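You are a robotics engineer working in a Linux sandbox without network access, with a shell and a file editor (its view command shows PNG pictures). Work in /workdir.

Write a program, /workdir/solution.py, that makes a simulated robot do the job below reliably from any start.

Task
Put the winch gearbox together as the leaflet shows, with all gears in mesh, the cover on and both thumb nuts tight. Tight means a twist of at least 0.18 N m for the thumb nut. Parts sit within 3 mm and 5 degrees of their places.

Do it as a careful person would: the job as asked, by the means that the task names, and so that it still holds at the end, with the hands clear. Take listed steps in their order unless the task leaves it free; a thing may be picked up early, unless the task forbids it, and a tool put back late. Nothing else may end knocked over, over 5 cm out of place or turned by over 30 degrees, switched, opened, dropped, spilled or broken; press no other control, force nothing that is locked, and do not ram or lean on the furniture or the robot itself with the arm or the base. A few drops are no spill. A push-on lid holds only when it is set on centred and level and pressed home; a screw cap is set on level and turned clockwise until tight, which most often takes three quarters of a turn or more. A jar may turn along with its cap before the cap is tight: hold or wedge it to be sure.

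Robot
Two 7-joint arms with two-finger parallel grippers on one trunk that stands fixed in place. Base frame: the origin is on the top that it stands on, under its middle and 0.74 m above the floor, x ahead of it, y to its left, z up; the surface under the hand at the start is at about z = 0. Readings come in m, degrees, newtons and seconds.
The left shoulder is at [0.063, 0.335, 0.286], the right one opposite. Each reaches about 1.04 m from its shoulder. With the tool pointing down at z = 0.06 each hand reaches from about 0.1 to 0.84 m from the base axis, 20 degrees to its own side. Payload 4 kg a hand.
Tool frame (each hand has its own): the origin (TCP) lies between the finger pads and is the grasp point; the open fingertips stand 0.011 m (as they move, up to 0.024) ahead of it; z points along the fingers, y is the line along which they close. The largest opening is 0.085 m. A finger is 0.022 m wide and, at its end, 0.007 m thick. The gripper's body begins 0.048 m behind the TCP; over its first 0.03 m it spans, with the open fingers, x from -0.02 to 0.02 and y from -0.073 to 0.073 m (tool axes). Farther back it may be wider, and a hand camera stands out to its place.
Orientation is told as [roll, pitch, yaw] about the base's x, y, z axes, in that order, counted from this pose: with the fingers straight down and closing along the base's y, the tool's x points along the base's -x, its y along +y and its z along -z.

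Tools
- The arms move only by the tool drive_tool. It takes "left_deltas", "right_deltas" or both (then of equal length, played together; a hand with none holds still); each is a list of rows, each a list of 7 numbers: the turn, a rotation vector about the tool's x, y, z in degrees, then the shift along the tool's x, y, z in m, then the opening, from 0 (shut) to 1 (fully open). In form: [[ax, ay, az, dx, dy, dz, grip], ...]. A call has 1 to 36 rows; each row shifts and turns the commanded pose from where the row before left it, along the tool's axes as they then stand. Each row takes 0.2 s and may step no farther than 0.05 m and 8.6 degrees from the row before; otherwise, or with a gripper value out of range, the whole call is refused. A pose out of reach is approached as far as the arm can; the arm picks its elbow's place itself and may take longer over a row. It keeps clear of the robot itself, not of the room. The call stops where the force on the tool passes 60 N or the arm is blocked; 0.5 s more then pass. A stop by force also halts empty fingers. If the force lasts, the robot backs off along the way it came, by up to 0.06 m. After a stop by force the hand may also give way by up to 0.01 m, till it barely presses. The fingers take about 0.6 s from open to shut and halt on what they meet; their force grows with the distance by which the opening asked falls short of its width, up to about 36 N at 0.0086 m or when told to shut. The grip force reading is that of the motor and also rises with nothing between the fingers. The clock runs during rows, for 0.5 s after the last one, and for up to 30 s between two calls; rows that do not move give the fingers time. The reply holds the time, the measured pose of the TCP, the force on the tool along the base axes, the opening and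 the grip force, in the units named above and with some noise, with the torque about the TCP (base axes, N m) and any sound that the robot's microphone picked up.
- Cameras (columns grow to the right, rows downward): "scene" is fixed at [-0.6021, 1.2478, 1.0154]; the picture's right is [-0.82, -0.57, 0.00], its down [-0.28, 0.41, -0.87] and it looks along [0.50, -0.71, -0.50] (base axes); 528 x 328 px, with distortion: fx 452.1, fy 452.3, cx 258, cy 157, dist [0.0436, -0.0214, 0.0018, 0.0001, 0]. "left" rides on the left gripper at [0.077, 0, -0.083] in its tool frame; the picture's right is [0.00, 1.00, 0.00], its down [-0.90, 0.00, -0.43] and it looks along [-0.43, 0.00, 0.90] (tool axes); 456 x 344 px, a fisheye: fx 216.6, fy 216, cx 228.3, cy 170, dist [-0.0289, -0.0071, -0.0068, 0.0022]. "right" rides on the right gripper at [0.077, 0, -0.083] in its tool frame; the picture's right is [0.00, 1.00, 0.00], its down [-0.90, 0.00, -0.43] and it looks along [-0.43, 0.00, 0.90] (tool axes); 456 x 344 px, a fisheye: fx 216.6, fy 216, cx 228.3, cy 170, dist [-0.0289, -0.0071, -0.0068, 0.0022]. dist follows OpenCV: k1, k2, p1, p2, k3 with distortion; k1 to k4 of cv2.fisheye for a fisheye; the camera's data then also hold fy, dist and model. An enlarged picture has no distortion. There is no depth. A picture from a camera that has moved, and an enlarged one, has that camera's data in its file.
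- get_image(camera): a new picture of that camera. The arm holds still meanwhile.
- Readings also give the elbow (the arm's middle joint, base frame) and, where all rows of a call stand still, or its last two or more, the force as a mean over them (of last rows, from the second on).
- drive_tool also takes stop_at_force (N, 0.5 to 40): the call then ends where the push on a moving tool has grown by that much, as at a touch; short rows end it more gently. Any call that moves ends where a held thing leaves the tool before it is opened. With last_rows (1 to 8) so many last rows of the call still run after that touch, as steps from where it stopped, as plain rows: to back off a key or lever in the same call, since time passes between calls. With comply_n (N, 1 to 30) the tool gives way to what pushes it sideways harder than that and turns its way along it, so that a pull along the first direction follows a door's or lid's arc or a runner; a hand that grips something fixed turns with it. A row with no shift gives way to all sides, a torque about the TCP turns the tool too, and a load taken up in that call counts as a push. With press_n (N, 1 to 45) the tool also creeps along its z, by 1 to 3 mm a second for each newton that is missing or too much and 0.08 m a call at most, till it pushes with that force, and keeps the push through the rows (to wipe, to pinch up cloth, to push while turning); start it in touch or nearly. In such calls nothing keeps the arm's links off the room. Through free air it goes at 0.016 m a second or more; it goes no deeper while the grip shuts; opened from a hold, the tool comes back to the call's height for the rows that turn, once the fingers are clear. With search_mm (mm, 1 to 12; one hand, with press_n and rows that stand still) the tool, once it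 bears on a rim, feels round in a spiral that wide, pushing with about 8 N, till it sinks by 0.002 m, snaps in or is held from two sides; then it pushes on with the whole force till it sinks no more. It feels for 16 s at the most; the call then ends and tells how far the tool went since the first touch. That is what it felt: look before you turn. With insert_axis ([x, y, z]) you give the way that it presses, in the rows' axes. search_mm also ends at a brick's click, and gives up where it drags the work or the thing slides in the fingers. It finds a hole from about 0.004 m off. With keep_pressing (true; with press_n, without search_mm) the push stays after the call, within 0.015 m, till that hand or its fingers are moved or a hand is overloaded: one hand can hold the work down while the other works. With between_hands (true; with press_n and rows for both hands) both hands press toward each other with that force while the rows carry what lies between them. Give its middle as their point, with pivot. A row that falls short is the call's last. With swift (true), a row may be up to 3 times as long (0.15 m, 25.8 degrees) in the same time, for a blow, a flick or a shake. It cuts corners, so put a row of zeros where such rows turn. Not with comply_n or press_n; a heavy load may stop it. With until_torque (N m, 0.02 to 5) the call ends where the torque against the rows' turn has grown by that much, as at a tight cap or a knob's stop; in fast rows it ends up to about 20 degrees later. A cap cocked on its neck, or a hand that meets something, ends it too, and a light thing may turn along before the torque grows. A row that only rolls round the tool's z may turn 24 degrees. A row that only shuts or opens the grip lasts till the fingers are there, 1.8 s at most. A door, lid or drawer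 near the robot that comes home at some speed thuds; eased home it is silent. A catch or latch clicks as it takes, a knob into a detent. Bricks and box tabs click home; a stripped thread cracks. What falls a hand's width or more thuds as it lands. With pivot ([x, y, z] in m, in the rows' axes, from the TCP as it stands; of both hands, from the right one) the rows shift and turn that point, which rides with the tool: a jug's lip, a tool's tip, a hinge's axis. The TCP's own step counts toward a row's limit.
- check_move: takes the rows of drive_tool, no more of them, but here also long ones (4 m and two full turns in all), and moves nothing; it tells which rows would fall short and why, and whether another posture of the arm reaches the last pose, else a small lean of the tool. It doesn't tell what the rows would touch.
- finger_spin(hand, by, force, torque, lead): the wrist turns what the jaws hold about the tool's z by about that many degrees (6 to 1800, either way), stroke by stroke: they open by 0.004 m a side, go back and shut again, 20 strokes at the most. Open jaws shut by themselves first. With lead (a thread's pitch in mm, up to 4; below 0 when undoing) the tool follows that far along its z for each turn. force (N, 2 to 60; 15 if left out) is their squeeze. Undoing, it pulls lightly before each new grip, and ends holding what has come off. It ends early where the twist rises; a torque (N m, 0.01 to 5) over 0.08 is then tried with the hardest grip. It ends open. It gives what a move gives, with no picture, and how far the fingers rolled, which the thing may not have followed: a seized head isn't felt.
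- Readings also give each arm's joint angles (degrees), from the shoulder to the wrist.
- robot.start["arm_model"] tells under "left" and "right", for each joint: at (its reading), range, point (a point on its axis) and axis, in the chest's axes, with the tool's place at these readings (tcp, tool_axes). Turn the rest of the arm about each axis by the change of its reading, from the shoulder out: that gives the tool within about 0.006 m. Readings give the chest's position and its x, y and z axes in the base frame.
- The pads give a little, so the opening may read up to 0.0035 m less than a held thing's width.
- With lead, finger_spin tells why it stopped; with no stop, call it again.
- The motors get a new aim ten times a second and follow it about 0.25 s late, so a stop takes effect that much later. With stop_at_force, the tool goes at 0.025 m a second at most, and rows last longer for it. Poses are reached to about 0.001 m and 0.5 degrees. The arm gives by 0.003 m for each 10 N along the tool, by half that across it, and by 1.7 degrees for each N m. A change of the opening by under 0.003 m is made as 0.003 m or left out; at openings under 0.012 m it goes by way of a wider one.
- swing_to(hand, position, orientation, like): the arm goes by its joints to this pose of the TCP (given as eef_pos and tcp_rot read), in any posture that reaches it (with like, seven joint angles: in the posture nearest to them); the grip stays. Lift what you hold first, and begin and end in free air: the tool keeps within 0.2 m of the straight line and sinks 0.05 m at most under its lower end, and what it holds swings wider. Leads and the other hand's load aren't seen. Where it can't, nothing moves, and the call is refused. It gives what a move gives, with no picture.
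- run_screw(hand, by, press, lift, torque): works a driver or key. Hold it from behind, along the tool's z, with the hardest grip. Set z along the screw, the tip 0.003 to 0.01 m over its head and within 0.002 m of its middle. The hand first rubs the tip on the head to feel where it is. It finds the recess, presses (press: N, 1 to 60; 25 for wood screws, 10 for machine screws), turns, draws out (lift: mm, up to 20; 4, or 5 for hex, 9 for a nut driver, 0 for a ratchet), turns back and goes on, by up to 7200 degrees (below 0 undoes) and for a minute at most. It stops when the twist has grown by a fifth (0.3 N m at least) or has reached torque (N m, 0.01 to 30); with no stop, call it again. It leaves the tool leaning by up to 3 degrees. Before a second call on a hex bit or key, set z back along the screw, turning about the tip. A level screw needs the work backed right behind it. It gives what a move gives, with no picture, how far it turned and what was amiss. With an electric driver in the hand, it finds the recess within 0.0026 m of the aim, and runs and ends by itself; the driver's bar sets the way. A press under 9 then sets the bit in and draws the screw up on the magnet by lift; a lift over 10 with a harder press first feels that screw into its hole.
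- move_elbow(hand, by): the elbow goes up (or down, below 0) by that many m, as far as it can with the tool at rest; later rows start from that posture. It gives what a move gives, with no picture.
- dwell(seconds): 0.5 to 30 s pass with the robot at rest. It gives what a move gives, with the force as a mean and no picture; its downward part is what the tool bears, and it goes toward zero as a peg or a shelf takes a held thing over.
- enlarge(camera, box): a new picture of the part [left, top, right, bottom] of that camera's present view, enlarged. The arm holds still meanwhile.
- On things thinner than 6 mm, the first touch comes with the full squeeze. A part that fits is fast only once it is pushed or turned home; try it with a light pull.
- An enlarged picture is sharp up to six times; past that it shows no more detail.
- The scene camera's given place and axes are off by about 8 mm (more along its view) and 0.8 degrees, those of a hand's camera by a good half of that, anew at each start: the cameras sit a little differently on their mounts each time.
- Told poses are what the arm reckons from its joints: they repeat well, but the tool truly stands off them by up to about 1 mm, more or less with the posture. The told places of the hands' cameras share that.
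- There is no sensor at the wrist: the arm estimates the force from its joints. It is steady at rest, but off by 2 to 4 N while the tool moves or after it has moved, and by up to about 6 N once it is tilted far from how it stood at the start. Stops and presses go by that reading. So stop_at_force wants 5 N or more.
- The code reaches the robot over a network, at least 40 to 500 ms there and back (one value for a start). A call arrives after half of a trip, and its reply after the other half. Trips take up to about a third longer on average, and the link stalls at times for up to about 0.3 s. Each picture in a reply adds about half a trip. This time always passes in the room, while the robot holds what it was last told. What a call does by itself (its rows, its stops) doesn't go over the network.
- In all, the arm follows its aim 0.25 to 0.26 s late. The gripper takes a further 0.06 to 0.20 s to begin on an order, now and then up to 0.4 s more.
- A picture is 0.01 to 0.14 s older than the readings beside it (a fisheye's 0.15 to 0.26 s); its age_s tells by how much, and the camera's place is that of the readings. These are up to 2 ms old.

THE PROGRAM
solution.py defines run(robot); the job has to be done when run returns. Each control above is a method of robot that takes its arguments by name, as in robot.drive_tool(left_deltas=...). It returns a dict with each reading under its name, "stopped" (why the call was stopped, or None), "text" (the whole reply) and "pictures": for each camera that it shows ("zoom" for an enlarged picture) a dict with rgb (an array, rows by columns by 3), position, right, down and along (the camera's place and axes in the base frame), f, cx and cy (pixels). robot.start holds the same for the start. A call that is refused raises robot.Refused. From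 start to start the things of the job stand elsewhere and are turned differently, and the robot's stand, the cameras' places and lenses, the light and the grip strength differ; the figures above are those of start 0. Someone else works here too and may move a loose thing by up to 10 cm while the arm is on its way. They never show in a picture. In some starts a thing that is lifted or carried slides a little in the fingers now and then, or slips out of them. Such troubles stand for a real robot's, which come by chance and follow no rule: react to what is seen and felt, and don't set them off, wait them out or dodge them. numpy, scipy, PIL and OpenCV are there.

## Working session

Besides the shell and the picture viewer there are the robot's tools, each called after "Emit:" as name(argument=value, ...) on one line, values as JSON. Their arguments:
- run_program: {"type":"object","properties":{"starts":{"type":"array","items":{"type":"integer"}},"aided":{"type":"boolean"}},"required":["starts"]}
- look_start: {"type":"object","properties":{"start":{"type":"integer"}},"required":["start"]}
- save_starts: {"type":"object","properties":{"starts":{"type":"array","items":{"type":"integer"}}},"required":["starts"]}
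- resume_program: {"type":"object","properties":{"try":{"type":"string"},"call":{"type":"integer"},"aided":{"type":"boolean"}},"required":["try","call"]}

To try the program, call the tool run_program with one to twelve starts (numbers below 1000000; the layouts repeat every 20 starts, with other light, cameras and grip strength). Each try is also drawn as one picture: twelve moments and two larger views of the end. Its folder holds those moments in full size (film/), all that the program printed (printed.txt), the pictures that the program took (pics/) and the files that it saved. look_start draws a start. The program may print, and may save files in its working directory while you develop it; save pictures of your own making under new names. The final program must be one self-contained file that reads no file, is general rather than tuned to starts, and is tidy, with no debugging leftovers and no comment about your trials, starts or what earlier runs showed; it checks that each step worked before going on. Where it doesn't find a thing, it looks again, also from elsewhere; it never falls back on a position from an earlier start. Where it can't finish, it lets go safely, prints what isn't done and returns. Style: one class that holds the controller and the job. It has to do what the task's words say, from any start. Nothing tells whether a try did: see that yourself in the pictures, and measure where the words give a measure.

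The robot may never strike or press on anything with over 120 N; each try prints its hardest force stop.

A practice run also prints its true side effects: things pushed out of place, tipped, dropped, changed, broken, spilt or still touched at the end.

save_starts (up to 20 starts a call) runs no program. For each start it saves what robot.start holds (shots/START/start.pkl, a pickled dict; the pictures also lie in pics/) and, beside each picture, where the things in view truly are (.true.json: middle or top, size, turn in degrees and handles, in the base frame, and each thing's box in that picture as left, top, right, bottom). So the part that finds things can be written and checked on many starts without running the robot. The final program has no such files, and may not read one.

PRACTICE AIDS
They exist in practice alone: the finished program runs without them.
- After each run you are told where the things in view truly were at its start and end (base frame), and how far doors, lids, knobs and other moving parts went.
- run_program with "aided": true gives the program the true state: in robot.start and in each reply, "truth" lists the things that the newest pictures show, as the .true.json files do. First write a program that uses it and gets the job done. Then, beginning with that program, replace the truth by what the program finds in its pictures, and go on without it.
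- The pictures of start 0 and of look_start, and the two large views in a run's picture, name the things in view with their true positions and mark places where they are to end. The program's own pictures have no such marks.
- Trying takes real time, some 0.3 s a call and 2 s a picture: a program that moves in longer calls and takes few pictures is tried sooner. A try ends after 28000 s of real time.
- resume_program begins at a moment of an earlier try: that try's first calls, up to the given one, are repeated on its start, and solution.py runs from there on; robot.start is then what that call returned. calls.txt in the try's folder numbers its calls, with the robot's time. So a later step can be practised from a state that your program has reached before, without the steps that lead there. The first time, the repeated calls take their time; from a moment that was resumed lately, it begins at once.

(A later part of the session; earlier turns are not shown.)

```bash
cd /workdir; ls; ls runs tools tmp; cat tools/base0.py; cat tools/geo.py; cat solution.py | tail -40
```

```text
pics
runs
shots
solution.py
start0
tmp
tools
runs:
002_start1
003_start1
004_start1
005_start1
006_start1
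007_start1
008_start1
009_start1
010_start1
011_start1
012_start1

tmp:
a.png
b.png
summ.txt

tools:
base0.py
geo.py
mont.py
summ.py
import numpy as np, pickle, time, os
from scipy.spatial.transform import Rotation as Rot
R0=np.diag([-1.,1.,-1.])
def rpy(r,p,y): return Rot.from_euler('xyz',[r,p,y],degrees=True).as_matrix()@R0
class B:
    def __init__(s,robot):
        s.r=robot; s.last=robot.start; s.grip={'left':1.,'right':1.}; s.log=[]
        s.lens=robot.start['pictures']
        if 'left' not in s.lens:
            s.lens={h:robot.get_image(camera=h)['pictures'][h] for h in ('left','right')}
        if 'left_eef_pos' not in s.last: s.last=robot.dwell(seconds=0.5)
        s.cmd={h:s.pose(h) for h in ('left','right')}
    def pose(s,h): return np.array(s.last[h+'_eef_pos']),rpy(*s.last[h+'_tcp_rot'])
    def rows(s,h,p1,R1,step=0.045,ang=8.,start=None):
        p0,Ra=start or s.cmd[h]; p1=np.array(p1,float)
        rv=Rot.from_matrix(Ra.T@R1).as_rotvec()
        n=int(max(np.ceil(np.linalg.norm(p1-p0)/step),np.ceil(np.degrees(np.linalg.norm(rv))/ang),1))
        out=[]
        for k in range(n):
            Rk=Ra@Rot.from_rotvec(rv*k/n).as_matrix()
            out.append([*map(float,np.degrees(rv/n)),*map(float,Rk.T@(p1-p0)/n),s.grip[h]])
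        return out
    def go(s,h,p1,R1,step=0.045,ang=8.,hold=0,v=True,**kw):
        rows=s.rows(h,p1,R1,step,ang)+[[0,0,0,0,0,0,s.grip[h]]]*hold
        t=time.time()
        for i in range(0,len(rows),36):
            s.last=s.r.drive_tool(**{h+'_deltas':rows[i:i+36]},**kw)
            if s.last['stopped']: break
        p,R=s.pose(h)
        s.cmd[h]=(np.array(p1,float),R1)
        if s.last['stopped'] or np.linalg.norm(p-p1)>0.002: s.cmd[h]=(p,R)
        if v and (kw or s.extra() or np.linalg.norm(p-p1)>0.002): print('go',h,np.round(p1,4),'err mm',np.round((p-p1)*1e3,1),np.round(np.degrees(Rot.from_matrix(R@R1.T).as_rotvec()),2),'F',s.last[h+'_wrist_force'],'t',s.last['clock'],s.last[h+'_finger_gap'],np.round(s.last[h+'_joint angles']).astype(int),s.extra())
        return s.last
    def fingers(s,h,g):
        s.grip[h]=g
        s.last=s.r.drive_tool(**{h+'_deltas':[[0,0,0,0,0,0,g]]})
        print('grip',g,s.last[h+'_finger_gap'],s.last[h+'_gripper_force'],s.last['stopped'],s.last[h+'_wrist_force'],s.last[h+'_torque'])
    def pix(s,h,P):
        p,R=s.pose(h); c=p+R@[0.077,0,-0.083]
        A=R@np.array([[0,1,0],[-0.902,0,-0.4318],[-0.4318,0,0.902]]).T
        q=A.T@(np.array(P)-c); th=np.arctan2(np.hypot(q[0],q[1]),q[2]); m=s.lens[h]
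        d=m['dist']; td=th*(1+d[0]*th**2+d[1]*th**4+d[2]*th**6+d[3]*th**8); n=np.hypot(q[0],q[1])+1e-12
        return np.array([m['cx']+m['f']*td*q[0]/n,m['cy']+m['fy']*td*q[1]/n]),np.linalg.norm(q)
    def zoom(s,h,P,rad,tag=''):
        u,d=s.pix(h,P); w=rad/d*s.lens[h]['f']
        H,W=344,456
        box=[int(max(u[0]-w,0)),int(max(u[1]-w,0)),int(min(u[0]+w,W)),int(min(u[1]+w,H))]
        t=time.time(); r=s.r.enlarge(camera=h,box=box)
        z=r['pictures']['zoom']
        s.log.append(dict(tag=tag,hand=h,pic=z,P=P,last={k:v for k,v in s.last.items() if k not in('pictures',)},truth=r.get('truth')))
        return z
    def save(s): pickle.dump(s.log,open('log.pkl','wb'))
    def extra(s):
        return [l for l in s.last['text'].split('\n') if not l.startswith(('stops so far','left_','right_','clock','chest','left joints','right joints'))]
    def truth(s,name):
        print('   TRUTH',[(t['centre'],t['yaw'],t['tilt']) for t in s.last.get('truth',[]) if t['name']==name])
    def see(s,h,P,rad,tag,name=None):
        s.zoom(h,P,rad,tag)
        if name: print('   TRUTH',tag,[(t['centre'],t['yaw'],t['tilt']) for t in s.log[-1]['truth'] if t['name']==name])
    def where(s,name,near):
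        T=[t for t in s.r.get_image(camera='scene')['truth'] if t['name']==name]
        t=min(T,key=lambda t:np.linalg.norm(np.array(t['centre'][:2])-near[:2])); return np.array(t['centre']),t['yaw']
V=lambda *a: np.array(a,float)
def run(robot):
    b=B(robot)
    try: job(b,robot)
    finally: b.save()
import numpy as np, pickle, cv2
from scipy.spatial.transform import Rotation as Rot
from scipy.optimize import least_squares
def cam(p,m=np.zeros(6)):
    A=np.stack([p['right'],p['down'],p['along']],1); U,_,V=np.linalg.svd(A); A=U@V
    return np.array(p['position'])+A@m[:3], A@Rot.from_rotvec(m[3:]).as_matrix(), p['f'],p['cx'],p['cy']
def proj(c,P):
    q=(np.asarray(P)-c[0])@c[1]; return np.stack([c[3]+c[2]*q[...,0]/q[...,2],c[4]+c[2]*q[...,1]/q[...,2]],-1)
def back(c,u,z):
    u=np.asarray(u,float); d=np.stack([(u[...,0]-c[3])/c[2],(u[...,1]-c[4])/c[2],np.ones(u.shape[:-1])],-1)@c[1].T
    return c[0]+d*((z-c[0][2])/d[...,2])[...,None]
def grid(rgb,box=None,s=2,gamma=1.,step=20):
    im=(255*(rgb[...,::-1]/255.)**gamma).astype(np.uint8); x0,y0,x1,y1=box or (0,0,im.shape[1],im.shape[0])
    im=cv2.resize(im[y0:y1,x0:x1],None,fx=s,fy=s,interpolation=cv2.INTER_CUBIC)
    for x in range(-(-x0//step)*step,x1,step):
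        X=int((x-x0+.5)*s); cv2.line(im,(X,0),(X,8),(0,255,255)); cv2.putText(im,str(x),(X-10,20),0,0.35,(0,255,255))
        for y in range(-(-y0//step)*step,y1,step):
            Y=int((y-y0+.5)*s); im[Y:Y+2,X:X+2]=(0,255,255)
    for y in range(-(-y0//step)*step,y1,step):
        Y=int((y-y0+.5)*s); cv2.putText(im,str(y),(0,Y+4),0,0.35,(0,255,255))
    return im
        d=m['dist']; td=th*(1+d[0]*th**2+d[1]*th**4+d[2]*th**6+d[3]*th**8); n=np.hypot(q[0],q[1])+1e-12
        return np.array([m['cx']+m['f']*td*q[0]/n,m['cy']+m['fy']*td*q[1]/n]),np.linalg.norm(q)
    def zoom(s,h,P,rad,tag=''):
        u,d=s.pix(h,P); w=rad/d*s.lens[h]['f']
        H,W=344,456
        box=[int(max(u[0]-w,0)),int(max(u[1]-w,0)),int(min(u[0]+w,W)),int(min(u[1]+w,H))]
        t=time.time(); r=s.r.enlarge(camera=h,box=box)
        z=r['pictures']['zoom']
        s.log.append(dict(tag=tag,hand=h,pic=z,P=P,last={k:v for k,v in s.last.items() if k not in('pictures',)},truth=r.get('truth')))
        return z
    def save(s): pickle.dump(s.log,open('log.pkl','wb'))
    def extra(s):
        return [l for l in s.last['text'].split('\n') if not l.startswith(('stops so far','left_','right_','clock','chest','left joints','right joints'))]
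    def truth(s,name):
        print('   TRUTH',[(t['centre'],t['yaw'],t['tilt']) for t in s.last.get('truth',[]) if t['name']==name])
    def see(s,h,P,rad,tag,name=None):
        s.zoom(h,P,rad,tag)
        if name: print('   TRUTH',tag,[(t['centre'],t['yaw'],t['tilt']) for t in s.log[-1]['truth'] if t['name']==name])
    def where(s,name,near):
        T=[t for t in s.r.get_image(camera='scene')['truth'] if t['name']==name]
        t=min(T,key=lambda t:np.linalg.norm(np.array(t['centre'][:2])-near[:2])); return np.array(t['centre']),t['yaw']
V=lambda *a: np.array(a,float)
def run(robot):
    b=B(robot)
    try: job(b,robot)
    finally: b.save()
def job(b,robot):
    h='left'; T=V(0.342,-0.1775,0)
    def d(tag,rows,**kw):
        t=time.time(); c=b.last['clock']; b.last=l=robot.drive_tool(left_deltas=rows,**kw)
        print(tag,'real %.1f sim %.1f'%(time.time()-t,l['clock']-c),l[h+'_eef_pos'],l[h+'_tcp_rot'],l[h+'_finger_gap'],l[h+'_wrist_force'],l[h+'_torque'],np.round(l[h+'_joint angles']).astype(int),[x[:160] for x in b.extra()],[(t['centre'],t['yaw'],t['tilt']) for t in l['truth'] if t['name']=='thumb nut'][:1])
    b.grip[h]=0.40
    b.go(h,T+[0,0,0.1085],rpy(0,0,90))
    d('back',[[0,0,-24,0,0,0,0.40]]*8)
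    for k in range(5):
        g=[0.30,0.28,0.28,0.28,0.28][k]
        d('turn',[[0,0,0,0,0,0,g]]+[[0,0,24,0,0,0.000067,g]]*16+[[0,0,0,0,0,0,0.40]],until_torque=0.25)
        if b.last['stopped']: break
        d('back',[[0,0,-24,0,0,0,0.40]]*16)
    d('hold',[[0,0,0,0,0,0,g]]*2)
```

```bash
cd /workdir; cat tmp/summ.txt | head -300
```

```text
--- 0 L [0.4828, 0.4004, 0.2897] R [0.3724, -0.0513, 0.3243] [29.7, 23.6, 57.7, 90.1, -20.3, 77.5, -149.8] [34.0, 15.6, -10.2, 85.2, 2.8, 79.4, 135.7]
    brake cylinder [0.202, 0.42, 0.023] [0.092, 0.038, 0.046] -102.0  
    disc sander plug [0.8, 0.092, 0.2] [0.036, 0.04, 0.043] 180.0 90 
    gear cover [0.352, -0.285, 0.029] [0.175, 0.124, 0.034] -72.0  
    ignition coil box [0.302, 0.425, 0.028] [0.11, 0.05, 0.055] -84.0  
    planet gear [0.223, 0.206, 0.026] [0.041, 0.041, 0.027] -38.0  
    planet gear [0.307, 0.315, 0.026] [0.041, 0.041, 0.027] -145.0  
    planet gear [0.383, 0.308, 0.026] [0.041, 0.041, 0.027] 56.0  
    ring gear [0.387, 0.142, 0.02] [0.123, 0.124, 0.016] -95.0  
    sun gear [0.184, -0.072, 0.026] [0.034, 0.034, 0.027] 75.0  
    thumb nut [0.152, -0.276, 0.008] [0.027, 0.027, 0.015] -47.0  
    thumb nut [0.168, 0.002, 0.012] [0.027, 0.027, 0.015] 90.0 54 
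    winch board [0.312, -0.05, 0.006] [0.74, 0.27, 0.012] -90.0  
    winch gear case [0.342, -0.05, 0.051] [0.2, 0.16, 0.077] -90.0  
    winch leaflet [0.575, -0.106, 0.133] [0.42, 0.193, 0.265] -88.0  
--- 1 L [0.4639, 0.2827, 0.2849] R [0.4559, -0.0573, 0.2586] [-35.8, 26.6, -63.2, 91.9, 24.2, 76.6, 149.3] [20.8, 27.4, -21.5, 81.9, 10.2, 72.6, 136.8]
    brake cylinder [0.202, 0.37, 0.023] [0.092, 0.038, 0.046] -102.0  
    {'name': 'disc sander cord', 'centre': [0.847, 0.074, 0.148], 'corners': [[0.892, 0.122, 0.156], [0.799, 0.064, 0.143], [0.804, 0.046, 0.151], [0.898, 0.12, 0.16]], 'top_z': 0.17, 'box': [148, 311, 166, 324]}
    disc sander plug [0.8, 0.042, 0.2] [0.036, 0.04, 0.043] 180.0 90 
    gear cover [0.365, -0.41, 0.029] [0.175, 0.124, 0.034] -175.0  
    ignition coil box [0.302, 0.375, 0.028] [0.11, 0.05, 0.055] -84.0  
    planet gear [0.201, 0.176, 0.026] [0.041, 0.041, 0.027] 95.0  
    planet gear [0.251, 0.25, 0.026] [0.041, 0.041, 0.027] -31.0  
    planet gear [0.393, 0.243, 0.026] [0.041, 0.041, 0.027] -179.0  
    ring gear [0.357, 0.1, 0.02] [0.123, 0.124, 0.016] -76.0  
    sun gear [0.183, -0.007, 0.026] [0.034, 0.034, 0.027] 172.0  
    thumb nut [0.163, -0.15, 0.008] [0.027, 0.027, 0.015] -63.0  
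    thumb nut [0.181, -0.223, 0.02] [0.027, 0.027, 0.015] 168.0  
    winch board [0.312, -0.1, 0.006] [0.74, 0.27, 0.012] -90.0  
    winch gear case [0.342, -0.1, 0.051] [0.2, 0.16, 0.077] -90.0  
    winch leaflet [0.572, -0.077, 0.133] [0.42, 0.193, 0.265] -89.0  
--- 2 L [0.4179, 0.1909, 0.293] R [0.4516, -0.0863, 0.2883] [-8.0, 15.0, -37.1, 95.1, 9.3, 73.1, 149.1] [13.2, 24.6, -28.3, 81.8, 11.7, 76.6, 137.8]
    brake cylinder [0.202, 0.42, 0.023] [0.092, 0.038, 0.046] -102.0  
    gear cover [0.335, -0.342, 0.029] [0.175, 0.124, 0.034] -94.0  
    ignition coil box [0.302, 0.425, 0.028] [0.11, 0.05, 0.055] -84.0  
    planet gear [0.167, 0.138, 0.022] [0.041, 0.041, 0.027] 39.0 28 
    planet gear [0.242, 0.304, 0.026] [0.041, 0.041, 0.027] -162.0  
    planet gear [0.314, 0.303, 0.026] [0.041, 0.041, 0.027] 171.0  
    ring gear [0.357, 0.15, 0.02] [0.123, 0.124, 0.016] -76.0  
    sun gear [0.163, -0.063, 0.02] [0.034, 0.034, 0.027] 147.0 28 
    thumb nut [0.183, -0.387, 0.02] [0.027, 0.027, 0.015] 104.0  
    thumb nut [0.221, -0.145, 0.02] [0.027, 0.027, 0.015] -131.0  
    winch board [0.312, -0.05, 0.006] [0.74, 0.27, 0.012] -90.0  
    winch gear case [0.342, -0.05, 0.051] [0.2, 0.16, 0.077] -90.0  
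    winch leaflet [0.569, -0.132, 0.133] [0.42, 0.193, 0.265] -89.0  
--- 3 L [0.4133, 0.2012, 0.3606] R [0.4433, -0.1217, 0.314] [-28.7, 19.1, -67.3, 85.7, 17.6, 86.9, 141.5] [3.4, 21.6, -36.6, 82.9, 12.8, 79.6, 139.8]
    disc sander plug [0.8, 0.092, 0.2] [0.036, 0.04, 0.043] 180.0 90 
    gear cover [0.352, -0.285, 0.029] [0.175, 0.124, 0.034] -72.0  
    ignition coil box [0.302, 0.425, 0.028] [0.11, 0.05, 0.055] -84.0  
    planet gear [0.197, 0.119, 0.026] [0.041, 0.041, 0.027] 102.0  
    planet gear [0.31, 0.286, 0.026] [0.041, 0.041, 0.027] -42.0  
    planet gear [0.445, 0.287, 0.026] [0.041, 0.041, 0.027] 135.0  
    ring gear [0.357, 0.15, 0.02] [0.123, 0.124, 0.016] -76.0  
    sun gear [0.164, 0.02, 0.02] [0.034, 0.034, 0.027] 59.0 30 
    thumb nut [0.139, -0.255, 0.008] [0.027, 0.027, 0.015] 98.0  
    thumb nut [0.187, -0.351, 0.02] [0.027, 0.027, 0.015] -98.0  
    winch board [0.312, -0.05, 0.006] [0.74, 0.27, 0.012] -90.0  
    winch gear case [0.342, -0.05, 0.051] [0.2, 0.16, 0.077] -90.0  
    winch leaflet [0.566, -0.048, 0.133] [0.42, 0.193, 0.265] -89.0  
--- 4 L [0.4172, 0.192, 0.2801] R [0.41, -0.208, 0.3376] [-5.5, 14.9, -33.5, 97.1, 8.6, 70.6, 150.0] [-32.9, 21.2, -72.6, 90.2, 20.3, 83.5, 139.0]
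    brake cylinder [0.202, 0.32, 0.023] [0.092, 0.038, 0.046] -102.0  
    gear cover [0.334, -0.404, 0.029] [0.175, 0.124, 0.034] -77.0  
    ignition coil box [0.302, 0.325, 0.028] [0.11, 0.05, 0.055] -84.0  
    planet gear [0.165, 0.153, 0.021] [0.041, 0.041, 0.027] 71.0 26 
    planet gear [0.365, 0.205, 0.026] [0.041, 0.041, 0.027] 84.0  
    planet gear [0.437, 0.183, 0.026] [0.041, 0.041, 0.027] 119.0  
    ring gear [0.357, 0.05, 0.02] [0.123, 0.124, 0.016] -76.0  
    sun gear [0.197, -0.266, 0.026] [0.034, 0.034, 0.027] 88.0  
    thumb nut [0.132, -0.42, 0.008] [0.027, 0.027, 0.015] 162.0  
    thumb nut [0.222, -0.21, 0.02] [0.027, 0.027, 0.015] 12.0  
    winch board [0.312, -0.15, 0.006] [0.74, 0.27, 0.012] -90.0  
    winch gear case [0.342, -0.15, 0.051] [0.2, 0.16, 0.077] -90.0  
    winch leaflet [0.576, -0.202, 0.133] [0.42, 0.193, 0.265] -88.0  
--- 5 L [0.4112, 0.2054, 0.3551] R [0.3573, -0.1177, 0.3649] [1.6, 9.4, -21.4, 88.0, 3.4, 83.3, 157.0] [14.7, 8.4, -24.4, 87.5, 3.5, 84.8, 140.8]
    disc sander plug [0.8, 0.092, 0.2] [0.036, 0.04, 0.043] 180.0 90 
    gear cover [0.342, -0.277, 0.029] [0.175, 0.124, 0.034] -31.0  
    ignition coil box [0.302, 0.425, 0.028] [0.11, 0.05, 0.055] -84.0  
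    planet gear [0.203, -0.009, 0.026] [0.041, 0.041, 0.027] -55.0  
    planet gear [0.311, 0.313, 0.026] [0.041, 0.041, 0.027] -6.0  
    planet gear [0.413, 0.319, 0.026] [0.041, 0.041, 0.027] -150.0  
    ring gear [0.368, 0.158, 0.02] [0.123, 0.124, 0.016] -40.0  
    sun gear [0.134, -0.182, 0.014] [0.034, 0.034, 0.027] 178.0  
    thumb nut [0.133, -0.244, 0.008] [0.027, 0.027, 0.015] -63.0  
    thumb nut [0.178, -0.325, 0.02] [0.027, 0.027, 0.015] -140.0  
    winch board [0.312, -0.05, 0.006] [0.74, 0.27, 0.012] -90.0  
    winch gear case [0.342, -0.05, 0.051] [0.2, 0.16, 0.077] -90.0  
    winch leaflet [0.574, -0.043, 0.133] [0.42, 0.193, 0.265] -90.0  
--- 6 L [0.3837, 0.3853, 0.3353] R [0.3762, -0.0136, 0.338] [67.6, 15.8, 97.7, 100.2, -15.8, 82.2, -147.4] [45.5, 18.7, 1.0, 78.1, -0.3, 83.3, 135.4]
    brake cylinder [0.202, 0.47, 0.023] [0.092, 0.038, 0.046] -102.0  
    gear cover [0.35, -0.293, 0.029] [0.175, 0.124, 0.034] -3.0  
    ignition coil box [0.302, 0.475, 0.028] [0.11, 0.05, 0.055] -84.0  
    planet gear [0.221, 0.076, 0.026] [0.041, 0.041, 0.027] -2.0  
    planet gear [0.291, 0.384, 0.021] [0.041, 0.041, 0.027] -97.0 23 
    planet gear [0.369, 0.337, 0.026] [0.041, 0.041, 0.027] -131.0  
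    ring gear [0.357, 0.2, 0.02] [0.123, 0.124, 0.016] -76.0  
    sun gear [0.191, 0.231, 0.026] [0.034, 0.034, 0.027] -21.0  
    thumb nut [0.128, -0.172, 0.008] [0.027, 0.027, 0.015] 163.0  
    thumb nut [0.192, -0.023, 0.02] [0.027, 0.027, 0.015] -109.0  
    winch board [0.312, 0.0, 0.006] [0.74, 0.27, 0.012] -90.0  
    winch gear case [0.342, 0.0, 0.051] [0.2, 0.16, 0.077] -90.0  
    winch leaflet [0.576, 0.033, 0.133] [0.42, 0.193, 0.265] -93.0  
--- 7 L [0.4076, 0.2118, 0.313] R [0.4303, -0.1636, 0.2693] [-6.7, 10.7, -30.5, 95.2, 5.7, 75.6, 155.2] [-5.4, 20.0, -40.3, 94.5, 13.8, 70.4, 142.1]
    brake cylinder [0.202, 0.37, 0.023] [0.092, 0.038, 0.046] -102.0  
    disc sander plug [0.8, 0.042, 0.2] [0.036, 0.04, 0.043] 180.0 90 
    gear cover [0.334, -0.341, 0.029] [0.175, 0.124, 0.034] -95.0  
    ignition coil box [0.302, 0.375, 0.028] [0.11, 0.05, 0.055] -84.0  
    planet gear [0.21, 0.209, 0.026] [0.041, 0.041, 0.027] -13.0  
    planet gear [0.348, 0.269, 0.026] [0.041, 0.041, 0.027] -71.0  
    planet gear [0.427, 0.234, 0.026] [0.041, 0.041, 0.027] -31.0  
    ring gear [0.357, 0.1, 0.02] [0.123, 0.124, 0.016] -76.0  
    sun gear [0.196, 0.018, 0.026] [0.034, 0.034, 0.027] 38.0  
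    thumb nut [0.154, -0.349, 0.008] [0.027, 0.027, 0.015] 43.0  
    thumb nut [0.205, -0.189, 0.02] [0.027, 0.027, 0.015] 90.0  
    winch board [0.312, -0.1, 0.006] [0.74, 0.27, 0.012] -90.0  
    winch gear case [0.342, -0.1, 0.051] [0.2, 0.16, 0.077] -90.0  
    winch leaflet [0.562, -0.089, 0.133] [0.42, 0.193, 0.265] -91.0  
--- 8 L [0.4276, 0.3358, 0.3448] R [0.453, -0.0796, 0.36] [-55.6, 36.1, -95.9, 89.6, 36.0, 93.8, 141.0] [22.2, 22.1, -16.3, 70.1, 6.1, 88.6, 142.6]
    brake cylinder [0.202, 0.42, 0.023] [0.092, 0.038, 0.046] -102.0  
    disc sander plug [0.8, 0.092, 0.2] [0.036, 0.04, 0.043] 180.0 90 
    gear cover [0.356, -0.356, 0.029] [0.175, 0.124, 0.034] -177.0  
    ignition coil box [0.302, 0.425, 0.028] [0.11, 0.05, 0.055] -84.0  
    planet gear [0.188, 0.123, 0.026] [0.041, 0.041, 0.027] -3.0  
    planet gear [0.265, 0.294, 0.026] [0.041, 0.041, 0.027] 100.0  
    planet gear [0.402, 0.33, 0.022] [0.041, 0.041, 0.027] -99.0 29 
    ring gear [0.357, 0.15, 0.02] [0.123, 0.124, 0.016] -76.0  
    sun gear [0.214, -0.146, 0.026] [0.034, 0.034, 0.027] -43.0  
    thumb nut [0.148, -0.259, 0.008] [0.027, 0.027, 0.015] 167.0  
    thumb nut [0.194, -0.353, 0.02] [0.027, 0.027, 0.015] 101.0  
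    winch board [0.312, -0.05, 0.006] [0.74, 0.27, 0.012] -90.0  
    winch gear case [0.342, -0.05, 0.051] [0.2, 0.16, 0.077] -90.0  
    winch leaflet [0.576, -0.042, 0.133] [0.42, 0.193, 0.265] -87.0  
--- 9 L [0.4294, 0.1659, 0.3178] R [0.4951, -0.2256, 0.2957] [-5.6, 17.4, -39.7, 88.2, 11.3, 78.5, 144.7] [-25.0, 33.3, -65.6, 83.0, 30.3, 82.8, 139.3]
    battery pack [0.9, -0.25, 0.172] [0.08, 0.12, 0.064] -180.0 180 
    brake cylinder [0.202, 0.32, 0.023] [0.092, 0.038, 0.046] -102.0  
    cordless polisher [0.9, -0.251, 0.294] [0.076, 0.149, 0.178] -180.0 180 
    disc sander plug [0.8, -0.008, 0.2] [0.036, 0.04, 0.043] 180.0 90 
    gear cover [0.245, -0.434, 0.029] [0.175, 0.124, 0.034] 2.0  
    ignition coil box [0.302, 0.325, 0.028] [0.11, 0.05, 0.055] -84.0  
    planet gear [0.159, 0.112, 0.02] [0.041, 0.041, 0.027] 114.0 20 
    planet gear [0.328, 0.153, 0.026] [0.041, 0.041, 0.027] 155.0  
    planet gear [0.458, 0.187, 0.022] [0.041, 0.041, 0.027] -49.0 28 
    ring gear [0.336, 0.043, 0.02] [0.123, 0.124, 0.016] 90.0  
    sun gear [0.222, -0.113, 0.026] [0.034, 0.034, 0.027] -90.0  
    thumb nut [0.129, -0.23, 0.008] [0.027, 0.027, 0.015] -103.0  
    thumb nut [0.153, -0.275, 0.008] [0.027, 0.027, 0.015] -109.0  
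    winch board [0.312, -0.15, 0.006] [0.74, 0.27, 0.012] -90.0  
    winch gear case [0.342, -0.15, 0.051] [0.2, 0.16, 0.077] -90.0  
    winch leaflet [0.576, -0.197, 0.133] [0.42, 0.193, 0.265] -87.0  
--- 10 L [0.437, 0.3239, 0.2623] R [0.4454, -0.1156, 0.266] [-51.3, 36.0, -84.1, 99.8, 36.7, 78.7, 140.1] [5.5, 23.9, -34.3, 88.6, 13.9, 71.8, 138.0]
    brake cylinder [0.202, 0.32, 0.023] [0.092, 0.038, 0.046] -102.0  
    {'name': 'disc sander cord', 'centre': [0.847, 0.024, 0.148], 'corners': [[0.892, 0.072, 0.156], [0.799, 0.014, 0.143], [0.804, -0.004, 0.151], [0.898, 0.07, 0.16]], 'top_z': 0.17, 'box': [107, 310, 116, 316]}
    disc sander plug [0.8, -0.008, 0.2] [0.036, 0.04, 0.043] 180.0 90 
    gear cover [0.352, -0.385, 0.029] [0.175, 0.124, 0.034] -72.0  
    ignition coil box [0.302, 0.325, 0.028] [0.11, 0.05, 0.055] -84.0  
    planet gear [0.182, 0.097, 0.026] [0.041, 0.041, 0.027] -33.0  
    planet gear [0.264, 0.2, 0.026] [0.041, 0.041, 0.027] 111.0  
    planet gear [0.399, 0.2, 0.026] [0.041, 0.041, 0.027] -13.0  
    ring gear [0.357, 0.05, 0.02] [0.123, 0.124, 0.016] -76.0  
    sun gear [0.151, -0.268, 0.014] [0.034, 0.034, 0.027] -54.0  
    thumb nut [0.167, 0.016, 0.012] [0.027, 0.027, 0.015] -79.0 54 
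    thumb nut [0.216, -0.435, 0.02] [0.027, 0.027, 0.015] 178.0  
    winch board [0.312, -0.15, 0.006] [0.74, 0.27, 0.012] -90.0  
    winch gear case [0.342, -0.15, 0.051] [0.2, 0.16, 0.077] -90.0  
    winch leaflet [0.579, -0.156, 0.133] [0.42, 0.193, 0.265] -89.0  
--- 11 L [0.3473, 0.4707, 0.3651] R [0.3739, 0.0419, 0.2949] [-20.3, 0.8, 6.2, 95.0, -0.1, 84.2, -153.5] [52.3, 25.0, 4.3, 76.6, -1.9, 78.5, 131.9]
    brake cylinder [0.152, 0.47, 0.023] [0.092, 0.038, 0.046] -102.0  
    gear cover [0.256, -0.232, 0.029] [0.175, 0.124, 0.034] 99.0  
    ignition coil box [0.252, 0.475, 0.028] [0.11, 0.05, 0.055] -84.0  
    planet gear [0.117, 0.201, 0.022] [0.041, 0.041, 0.027] 153.0 29 
    planet gear [0.192, 0.366, 0.026] [0.041, 0.041, 0.027] -111.0  
    planet gear [0.279, 0.344, 0.026] [0.041, 0.041, 0.027] 41.0  
    ring gear [0.307, 0.2, 0.02] [0.123, 0.124, 0.016] -76.0  
    sun gear [0.128, 0.075, 0.026] [0.034, 0.034, 0.027] 131.0  
    thumb nut [0.096, -0.158, 0.008] [0.027, 0.027, 0.015] 101.0  
    thumb nut [0.172, -0.018, 0.02] [0.027, 0.027, 0.015] 24.0  
    winch board [0.262, 0.0, 0.006] [0.74, 0.27, 0.012] -90.0  
    winch gear case [0.292, 0.0, 0.051] [0.2, 0.16, 0.077] -90.0  
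    winch leaflet [0.515, -0.032, 0.133] [0.42, 0.193, 0.265] -89.0  
--- 12 L [0.4507, 0.0879, 0.2963] R [0.3787, -0.261, 0.3422] [13.0, 24.0, -28.4, 81.0, 11.5, 77.8, 138.2] [121.5, -30.6, 74.8, 99.3, 29.5, 89.6, 130.7]
    brake cylinder [0.202, 0.32, 0.023] [0.092, 0.038, 0.046] -102.0  
    {'name': 'disc sander cord', 'centre': [0.847, 0.024, 0.148], 'corners': [[0.892, 0.072, 0.156], [0.799, 0.014, 0.143], [0.804, -0.004, 0.151], [0.898, 0.07, 0.16]], 'top_z': 0.17}
    gear cover [0.347, -0.422, 0.029] [0.175, 0.124, 0.034] -171.0  
    ignition coil box [0.302, 0.325, 0.028] [0.11, 0.05, 0.055] -84.0  
    planet gear [0.179, -0.192, 0.026] [0.041, 0.041, 0.027] -2.0  
    planet gear [0.28, 0.188, 0.026] [0.041, 0.041, 0.027] 64.0  
    planet gear [0.348, 0.202, 0.026] [0.041, 0.041, 0.027] 116.0  
    ring gear [0.357, 0.05, 0.02] [0.123, 0.124, 0.016] -76.0  
    sun gear [0.197, 0.207, 0.026] [0.034, 0.034, 0.027] 98.0  
    thumb nut [0.183, -0.326, 0.02] [0.027, 0.027, 0.015] -141.0  
    thumb nut [0.205, -0.486, 0.02] [0.027, 0.027, 0.015] -154.0  
    winch board [0.312, -0.15, 0.006] [0.74, 0.27, 0.012] -90.0  
    winch gear case [0.342, -0.15, 0.051] [0.2, 0.16, 0.077] -90.0  
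    winch leaflet [0.567, -0.072, 0.133] [0.42, 0.193, 0.265] -89.0  
--- 13 L [0.4761, 0.2609, 0.2683] R [0.4275, -0.1688, 0.3589] [-20.6, 23.1, -42.8, 91.6, 16.3, 71.8, 155.0] [-9.0, 16.8, -44.6, 82.1, 11.7, 85.8, 144.8]
    brake cylinder [0.202, 0.32, 0.023] [0.092, 0.038, 0.046] -102.0  
    disc sander plug [0.8, -0.008, 0.2] [0.036, 0.04, 0.043] 180.0 90 
    gear cover [0.357, -0.402, 0.029] [0.175, 0.124, 0.034] -99.0  
    ignition coil box [0.302, 0.325, 0.028] [0.11, 0.05, 0.055] -84.0  
    planet gear [0.157, 0.126, 0.02] [0.041, 0.041, 0.027] 129.0 19 
    planet gear [0.251, 0.17, 0.026] [0.041, 0.041, 0.027] -68.0  
    planet gear [0.322, 0.167, 0.026] [0.041, 0.041, 0.027] -138.0  
    ring gear [0.371, 0.039, 0.02] [0.123, 0.124, 0.016] -87.0  
    sun gear [0.158, -0.215, 0.014] [0.034, 0.034, 0.027] 137.0  
    thumb nut [0.162, -0.408, 0.008] [0.027, 0.027, 0.015] 88.0  
    thumb nut [0.18, -0.146, 0.02] [0.027, 0.027, 0.015] -24.0  
    winch board [0.312, -0.15, 0.006] [0.74, 0.27, 0.012] -90.0  
    winch gear case [0.342, -0.15, 0.051] [0.2, 0.16, 0.077] -90.0  
    winch leaflet [0.567, -0.121, 0.133] [0.42, 0.193, 0.265] -91.0  
--- 14 L [0.4269, 0.171, 0.3238] R [0.4462, -0.1115, 0.2804] [1.7, 14.7, -28.2, 88.3, 7.0, 78.8, 149.6] [7.0, 23.2, -32.9, 86.2, 12.9, 74.2, 138.7]
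    brake cylinder [0.202, 0.32, 0.023] [0.092, 0.038, 0.046] -102.0  
    {'name': 'disc sander cord', 'centre': [0.847, 0.024, 0.148], 'corners': [[0.892, 0.072, 0.156], [0.799, 0.014, 0.143], [0.804, -0.004, 0.151], [0.898, 0.07, 0.16]], 'top_z': 0.17, 'box': [151, 290, 180, 310]}
    disc sander plug [0.8, -0.008, 0.2] [0.036, 0.04, 0.043] 180.0 90 
    gear cover [0.366, -0.399, 0.029] [0.175, 0.124, 0.034] 91.0  
    ignition coil box [0.302, 0.325, 0.028] [0.11, 0.05, 0.055] -84.0  
    planet gear [0.232, 0.085, 0.026] [0.041, 0.041, 0.027] -16.0  
    planet gear [0.264, 0.169, 0.026] [0.041, 0.041, 0.027] -16.0  
    planet gear [0.343, 0.232, 0.021] [0.041, 0.041, 0.027] 112.0 27 
    ring gear [0.363, 0.061, 0.02] [0.123, 0.124, 0.016] -5.0  
    sun gear [0.184, -0.259, 0.026] [0.034, 0.034, 0.027] 134.0  
    thumb nut [0.222, -0.055, 0.02] [0.027, 0.027, 0.015] -169.0  
    thumb nut [0.236, -0.34, 0.02] [0.027, 0.027, 0.015] -57.0  
    winch board [0.312, -0.15, 0.006] [0.74, 0.27, 0.012] -90.0  
    winch gear case [0.342, -0.15, 0.051] [0.2, 0.16, 0.077] -90.0  
    winch leaflet [0.563, -0.273, 0.133] [0.42, 0.193, 0.265] -90.0  
--- 15 L [0.446, 0.112, 0.2576] R [0.3686, -0.2769, 0.3432] [7.8, 24.1, -31.4, 89.3, 13.0, 70.4, 138.6] [115.7, -30.1, 71.6, 101.0, 28.6, 89.4, 132.8]
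    brake cylinder [0.202, 0.32, 0.023] [0.092, 0.038, 0.046] -102.0  
    gear cover [0.306, -0.408, 0.029] [0.175, 0.124, 0.034] 162.0  
    ignition coil box [0.302, 0.325, 0.028] [0.11, 0.05, 0.055] -84.0  
    planet gear [0.141, -0.216, 0.014] [0.041, 0.041, 0.027] -56.0  
    planet gear [0.277, 0.16, 0.026] [0.041, 0.041, 0.027] -53.0  
    planet gear [0.341, 0.19, 0.026] [0.041, 0.041, 0.027] -6.0  
    ring gear [0.357, 0.05, 0.02] [0.123, 0.124, 0.016] -76.0  
    sun gear [0.161, 0.134, 0.019] [0.034, 0.034, 0.027] 16.0 26 
    thumb nut [0.213, -0.134, 0.02] [0.027, 0.027, 0.015] -178.0  
    thumb nut [0.22, -0.085, 0.02] [0.027, 0.027, 0.015] 31.0  
    winch board [0.312, -0.15, 0.006] [0.74, 0.27, 0.012] -90.0  
    winch gear case [0.342, -0.15, 0.051] [0.2, 0.16, 0.077] -90.0  
    winch leaflet [0.564, -0.18, 0.133] [0.42, 0.193, 0.265] -90.0  
--- 16 L [0.5416, 0.0454, 0.3107] R [0.4155, -0.3503, 0.3111] [22.9, 36.7, -16.7, 55.4, 10.0, 89.0, 143.5] [116.1, -40.6, 76.5, 99.6, 39.2, 91.3, 137.4]
    cordless polisher [0.85, -0.251, 0.294] [0.076, 0.149, 0.178] -180.0 180 
    {'name': 'cordless polisher anvil', 'centre': [0.85, -0.351, 0.353], 'moves': 'turns', 'axis': [0.0, -1.0, 0.0], 'pivot': [0.85, -0.33, 0.353], 'now': -0.0, 'shut_open': [0.0, 360.0], 'box': [25, 301, 45, 326]}
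    {'name': 'disc sander cord', 'centre': [0.797, 0.024, 0.148], 'corners': [[0.842, 0.072, 0.156], [0.749, 0.014, 0.143], [0.754, -0.004, 0.151], [0.848, 0.07, 0.16]], 'top_z': 0.17, 'box': [195, 258, 243, 298]}
    disc sander plug [0.75, -0.008, 0.2] [0.036, 0.04, 0.043] 180.0 90 
    gear cover [0.287, -0.417, 0.029] [0.175, 0.124, 0.034] -77.0  
    planet gear [0.129, -0.1, 0.026] [0.041, 0.041, 0.027] 30.0  
    planet gear [0.264, 0.198, 0.026] [0.041, 0.041, 0.027] -168.0  
    planet gear [0.371, 0.173, 0.026] [0.041, 0.041, 0.027] 71.0  
    red tape gun [0.265, -0.625, 0.029] [0.307, 0.125, 0.058] 0.0  {'handles': [[0.172, -0.642, 0.029]]}
    ring gear [0.288, 0.058, 0.02] [0.123, 0.124, 0.016] -10.0  
    sun gear [0.092, -0.224, 0.014] [0.034, 0.034, 0.027] -110.0  
    thumb nut [0.159, -0.262, 0.02] [0.027, 0.027, 0.015] 162.0  
    thumb nut [0.161, -0.335, 0.02] [0.027, 0.027, 0.015] 121.0  
    winch board [0.262, -0.15, 0.006] [0.74, 0.27, 0.012] -90.0  
    winch gear case [0.292, -0.15, 0.051] [0.2, 0.16, 0.077] -90.0  
    winch leaflet [0.529, -0.149, 0.133] [0.42, 0.193, 0.265] -91.0  
--- 17 L [0.4432, 0.3153, 0.3357] R [0.3745, -0.0362, 0.2834] [-50.0, 31.9, -85.9, 88.5, 31.8, 89.1, 144.3] [38.5, 18.2, -6.1, 89.1, 2.0, 72.8, 135.2]
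    brake cylinder [0.202, 0.42, 0.023] [0.092, 0.038, 0.046] -102.0  
    disc sander plug [0.8, 0.092, 0.2] [0.036, 0.04, 0.043] 180.0 90 
    gear cover [0.312, -0.294, 0.029] [0.175, 0.124, 0.034] 119.0  
    ignition coil box [0.302, 0.425, 0.028] [0.11, 0.05, 0.055] -84.0  
    planet gear [0.165, 0.038, 0.021] [0.041, 0.041, 0.027] 82.0 26 
    planet gear [0.273, 0.271, 0.026] [0.041, 0.041, 0.027] -98.0  
    planet gear [0.422, 0.307, 0.026] [0.041, 0.041, 0.027] 83.0  
    ring gear [0.357, 0.15, 0.02] [0.123, 0.124, 0.016] -76.0  
    sun gear [0.197, 0.277, 0.026] [0.034, 0.034, 0.027] 127.0  
    thumb nut [0.166, -0.232, 0.01] [0.027, 0.027, 0.015] 117.0 26 
    thumb nut [0.207, -0.108, 0.02] [0.027, 0.027, 0.015] -174.0  
    winch board [0.312, -0.05, 0.006] [0.74, 0.27, 0.012] -90.0  
    winch gear case [0.342, -0.05, 0.051] [0.2, 0.16, 0.077] -90.0  
    winch leaflet [0.571, -0.049, 0.133] [0.42, 0.193, 0.265] -93.0  
--- 18 L [0.426, 0.1729, 0.3271] R [0.4519, -0.3022, 0.2764] [-5.0, 15.7, -37.1, 87.8, 9.5, 79.6, 147.2] [-46.2, 40.7, -88.6, 95.3, 40.9, 84.9, 133.7]
    battery pack [0.85, -0.3, 0.172] [0.08, 0.12, 0.064] -180.0 180 
    cordless polisher [0.85, -0.301, 0.294] [0.076, 0.149, 0.178] -180.0 180 
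    {'name': 'cordless polisher trigger', 'centre': [0.85, -0.332, 0.308], 'handles': [[0.85, -0.338, 0.307]], 'moves': 'slides', 'axis': [0.0, 1.0, 0.0], 'now': -0.0, 'shut_open': [0.0, 0.006], 'box': [42, 306, 55, 322]}
    disc sander plug [0.75, -0.058, 0.2] [0.036, 0.04, 0.043] 180.0 90 
    gear cover [0.275, -0.432, 0.029] [0.175, 0.124, 0.034] -97.0  
    ignition coil box [0.252, 0.275, 0.028] [0.11, 0.05, 0.055] -84.0  
    planet gear [0.104, 0.061, 0.019] [0.041, 0.041, 0.027] 113.0 17 
    planet gear [0.223, 0.182, 0.021] [0.041, 0.041, 0.027] 144.0 27 
    planet gear [0.334, 0.182, 0.021] [0.041, 0.041, 0.027] 163.0 26 
    ring gear [0.307, 0.0, 0.02] [0.123, 0.124, 0.016] -76.0  
    sun gear [0.138, -0.269, 0.026] [0.034, 0.034, 0.027] -29.0  
    thumb nut [0.09, -0.434, 0.008] [0.027, 0.027, 0.015] -77.0  
    thumb nut [0.094, -0.162, 0.008] [0.027, 0.027, 0.015] 136.0 180 
    winch board [0.262, -0.2, 0.006] [0.74, 0.27, 0.012] -90.0  
    winch gear case [0.292, -0.2, 0.051] [0.2, 0.16, 0.077] -90.0  
    winch leaflet [0.528, -0.234, 0.133] [0.42, 0.193, 0.265] -93.0  
--- 19 L [0.4914, 0.2314, 0.2936] R [0.4184, -0.1912, 0.3285] [-19.0, 26.5, -49.3, 84.3, 20.2, 78.4, 148.7] [-22.8, 19.0, -59.8, 89.6, 16.5, 80.9, 141.7]
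    brake cylinder [0.202, 0.32, 0.023] [0.092, 0.038, 0.046] -102.0  
    {'name': 'disc sander cord', 'centre': [0.847, 0.024, 0.148], 'corners': [[0.892, 0.072, 0.156], [0.799, 0.014, 0.143], [0.804, -0.004, 0.151], [0.898, 0.07, 0.16]], 'top_z': 0.17, 'box': [153, 302, 163, 312]}
    disc sander plug [0.8, -0.008, 0.2] [0.036, 0.04, 0.043] 180.0 90 
    gear cover [0.29, -0.404, 0.029] [0.175, 0.124, 0.034] 5.0  
    ignition coil box [0.302, 0.325, 0.028] [0.11, 0.05, 0.055] -84.0  
    planet gear [0.184, 0.167, 0.026] [0.041, 0.041, 0.027] -47.0  
    planet gear [0.304, 0.206, 0.026] [0.041, 0.041, 0.027] 84.0  
    planet gear [0.403, 0.23, 0.022] [0.041, 0.041, 0.027] 104.0 30 
    ring gear [0.357, 0.05, 0.02] [0.123, 0.124, 0.016] -76.0  
    sun gear [0.178, -0.029, 0.026] [0.034, 0.034, 0.027] 163.0  
    thumb nut [0.154, -0.298, 0.008] [0.027, 0.027, 0.015] 81.0  
    thumb nut [0.186, -0.237, 0.02] [0.027, 0.027, 0.015] -40.0  
```

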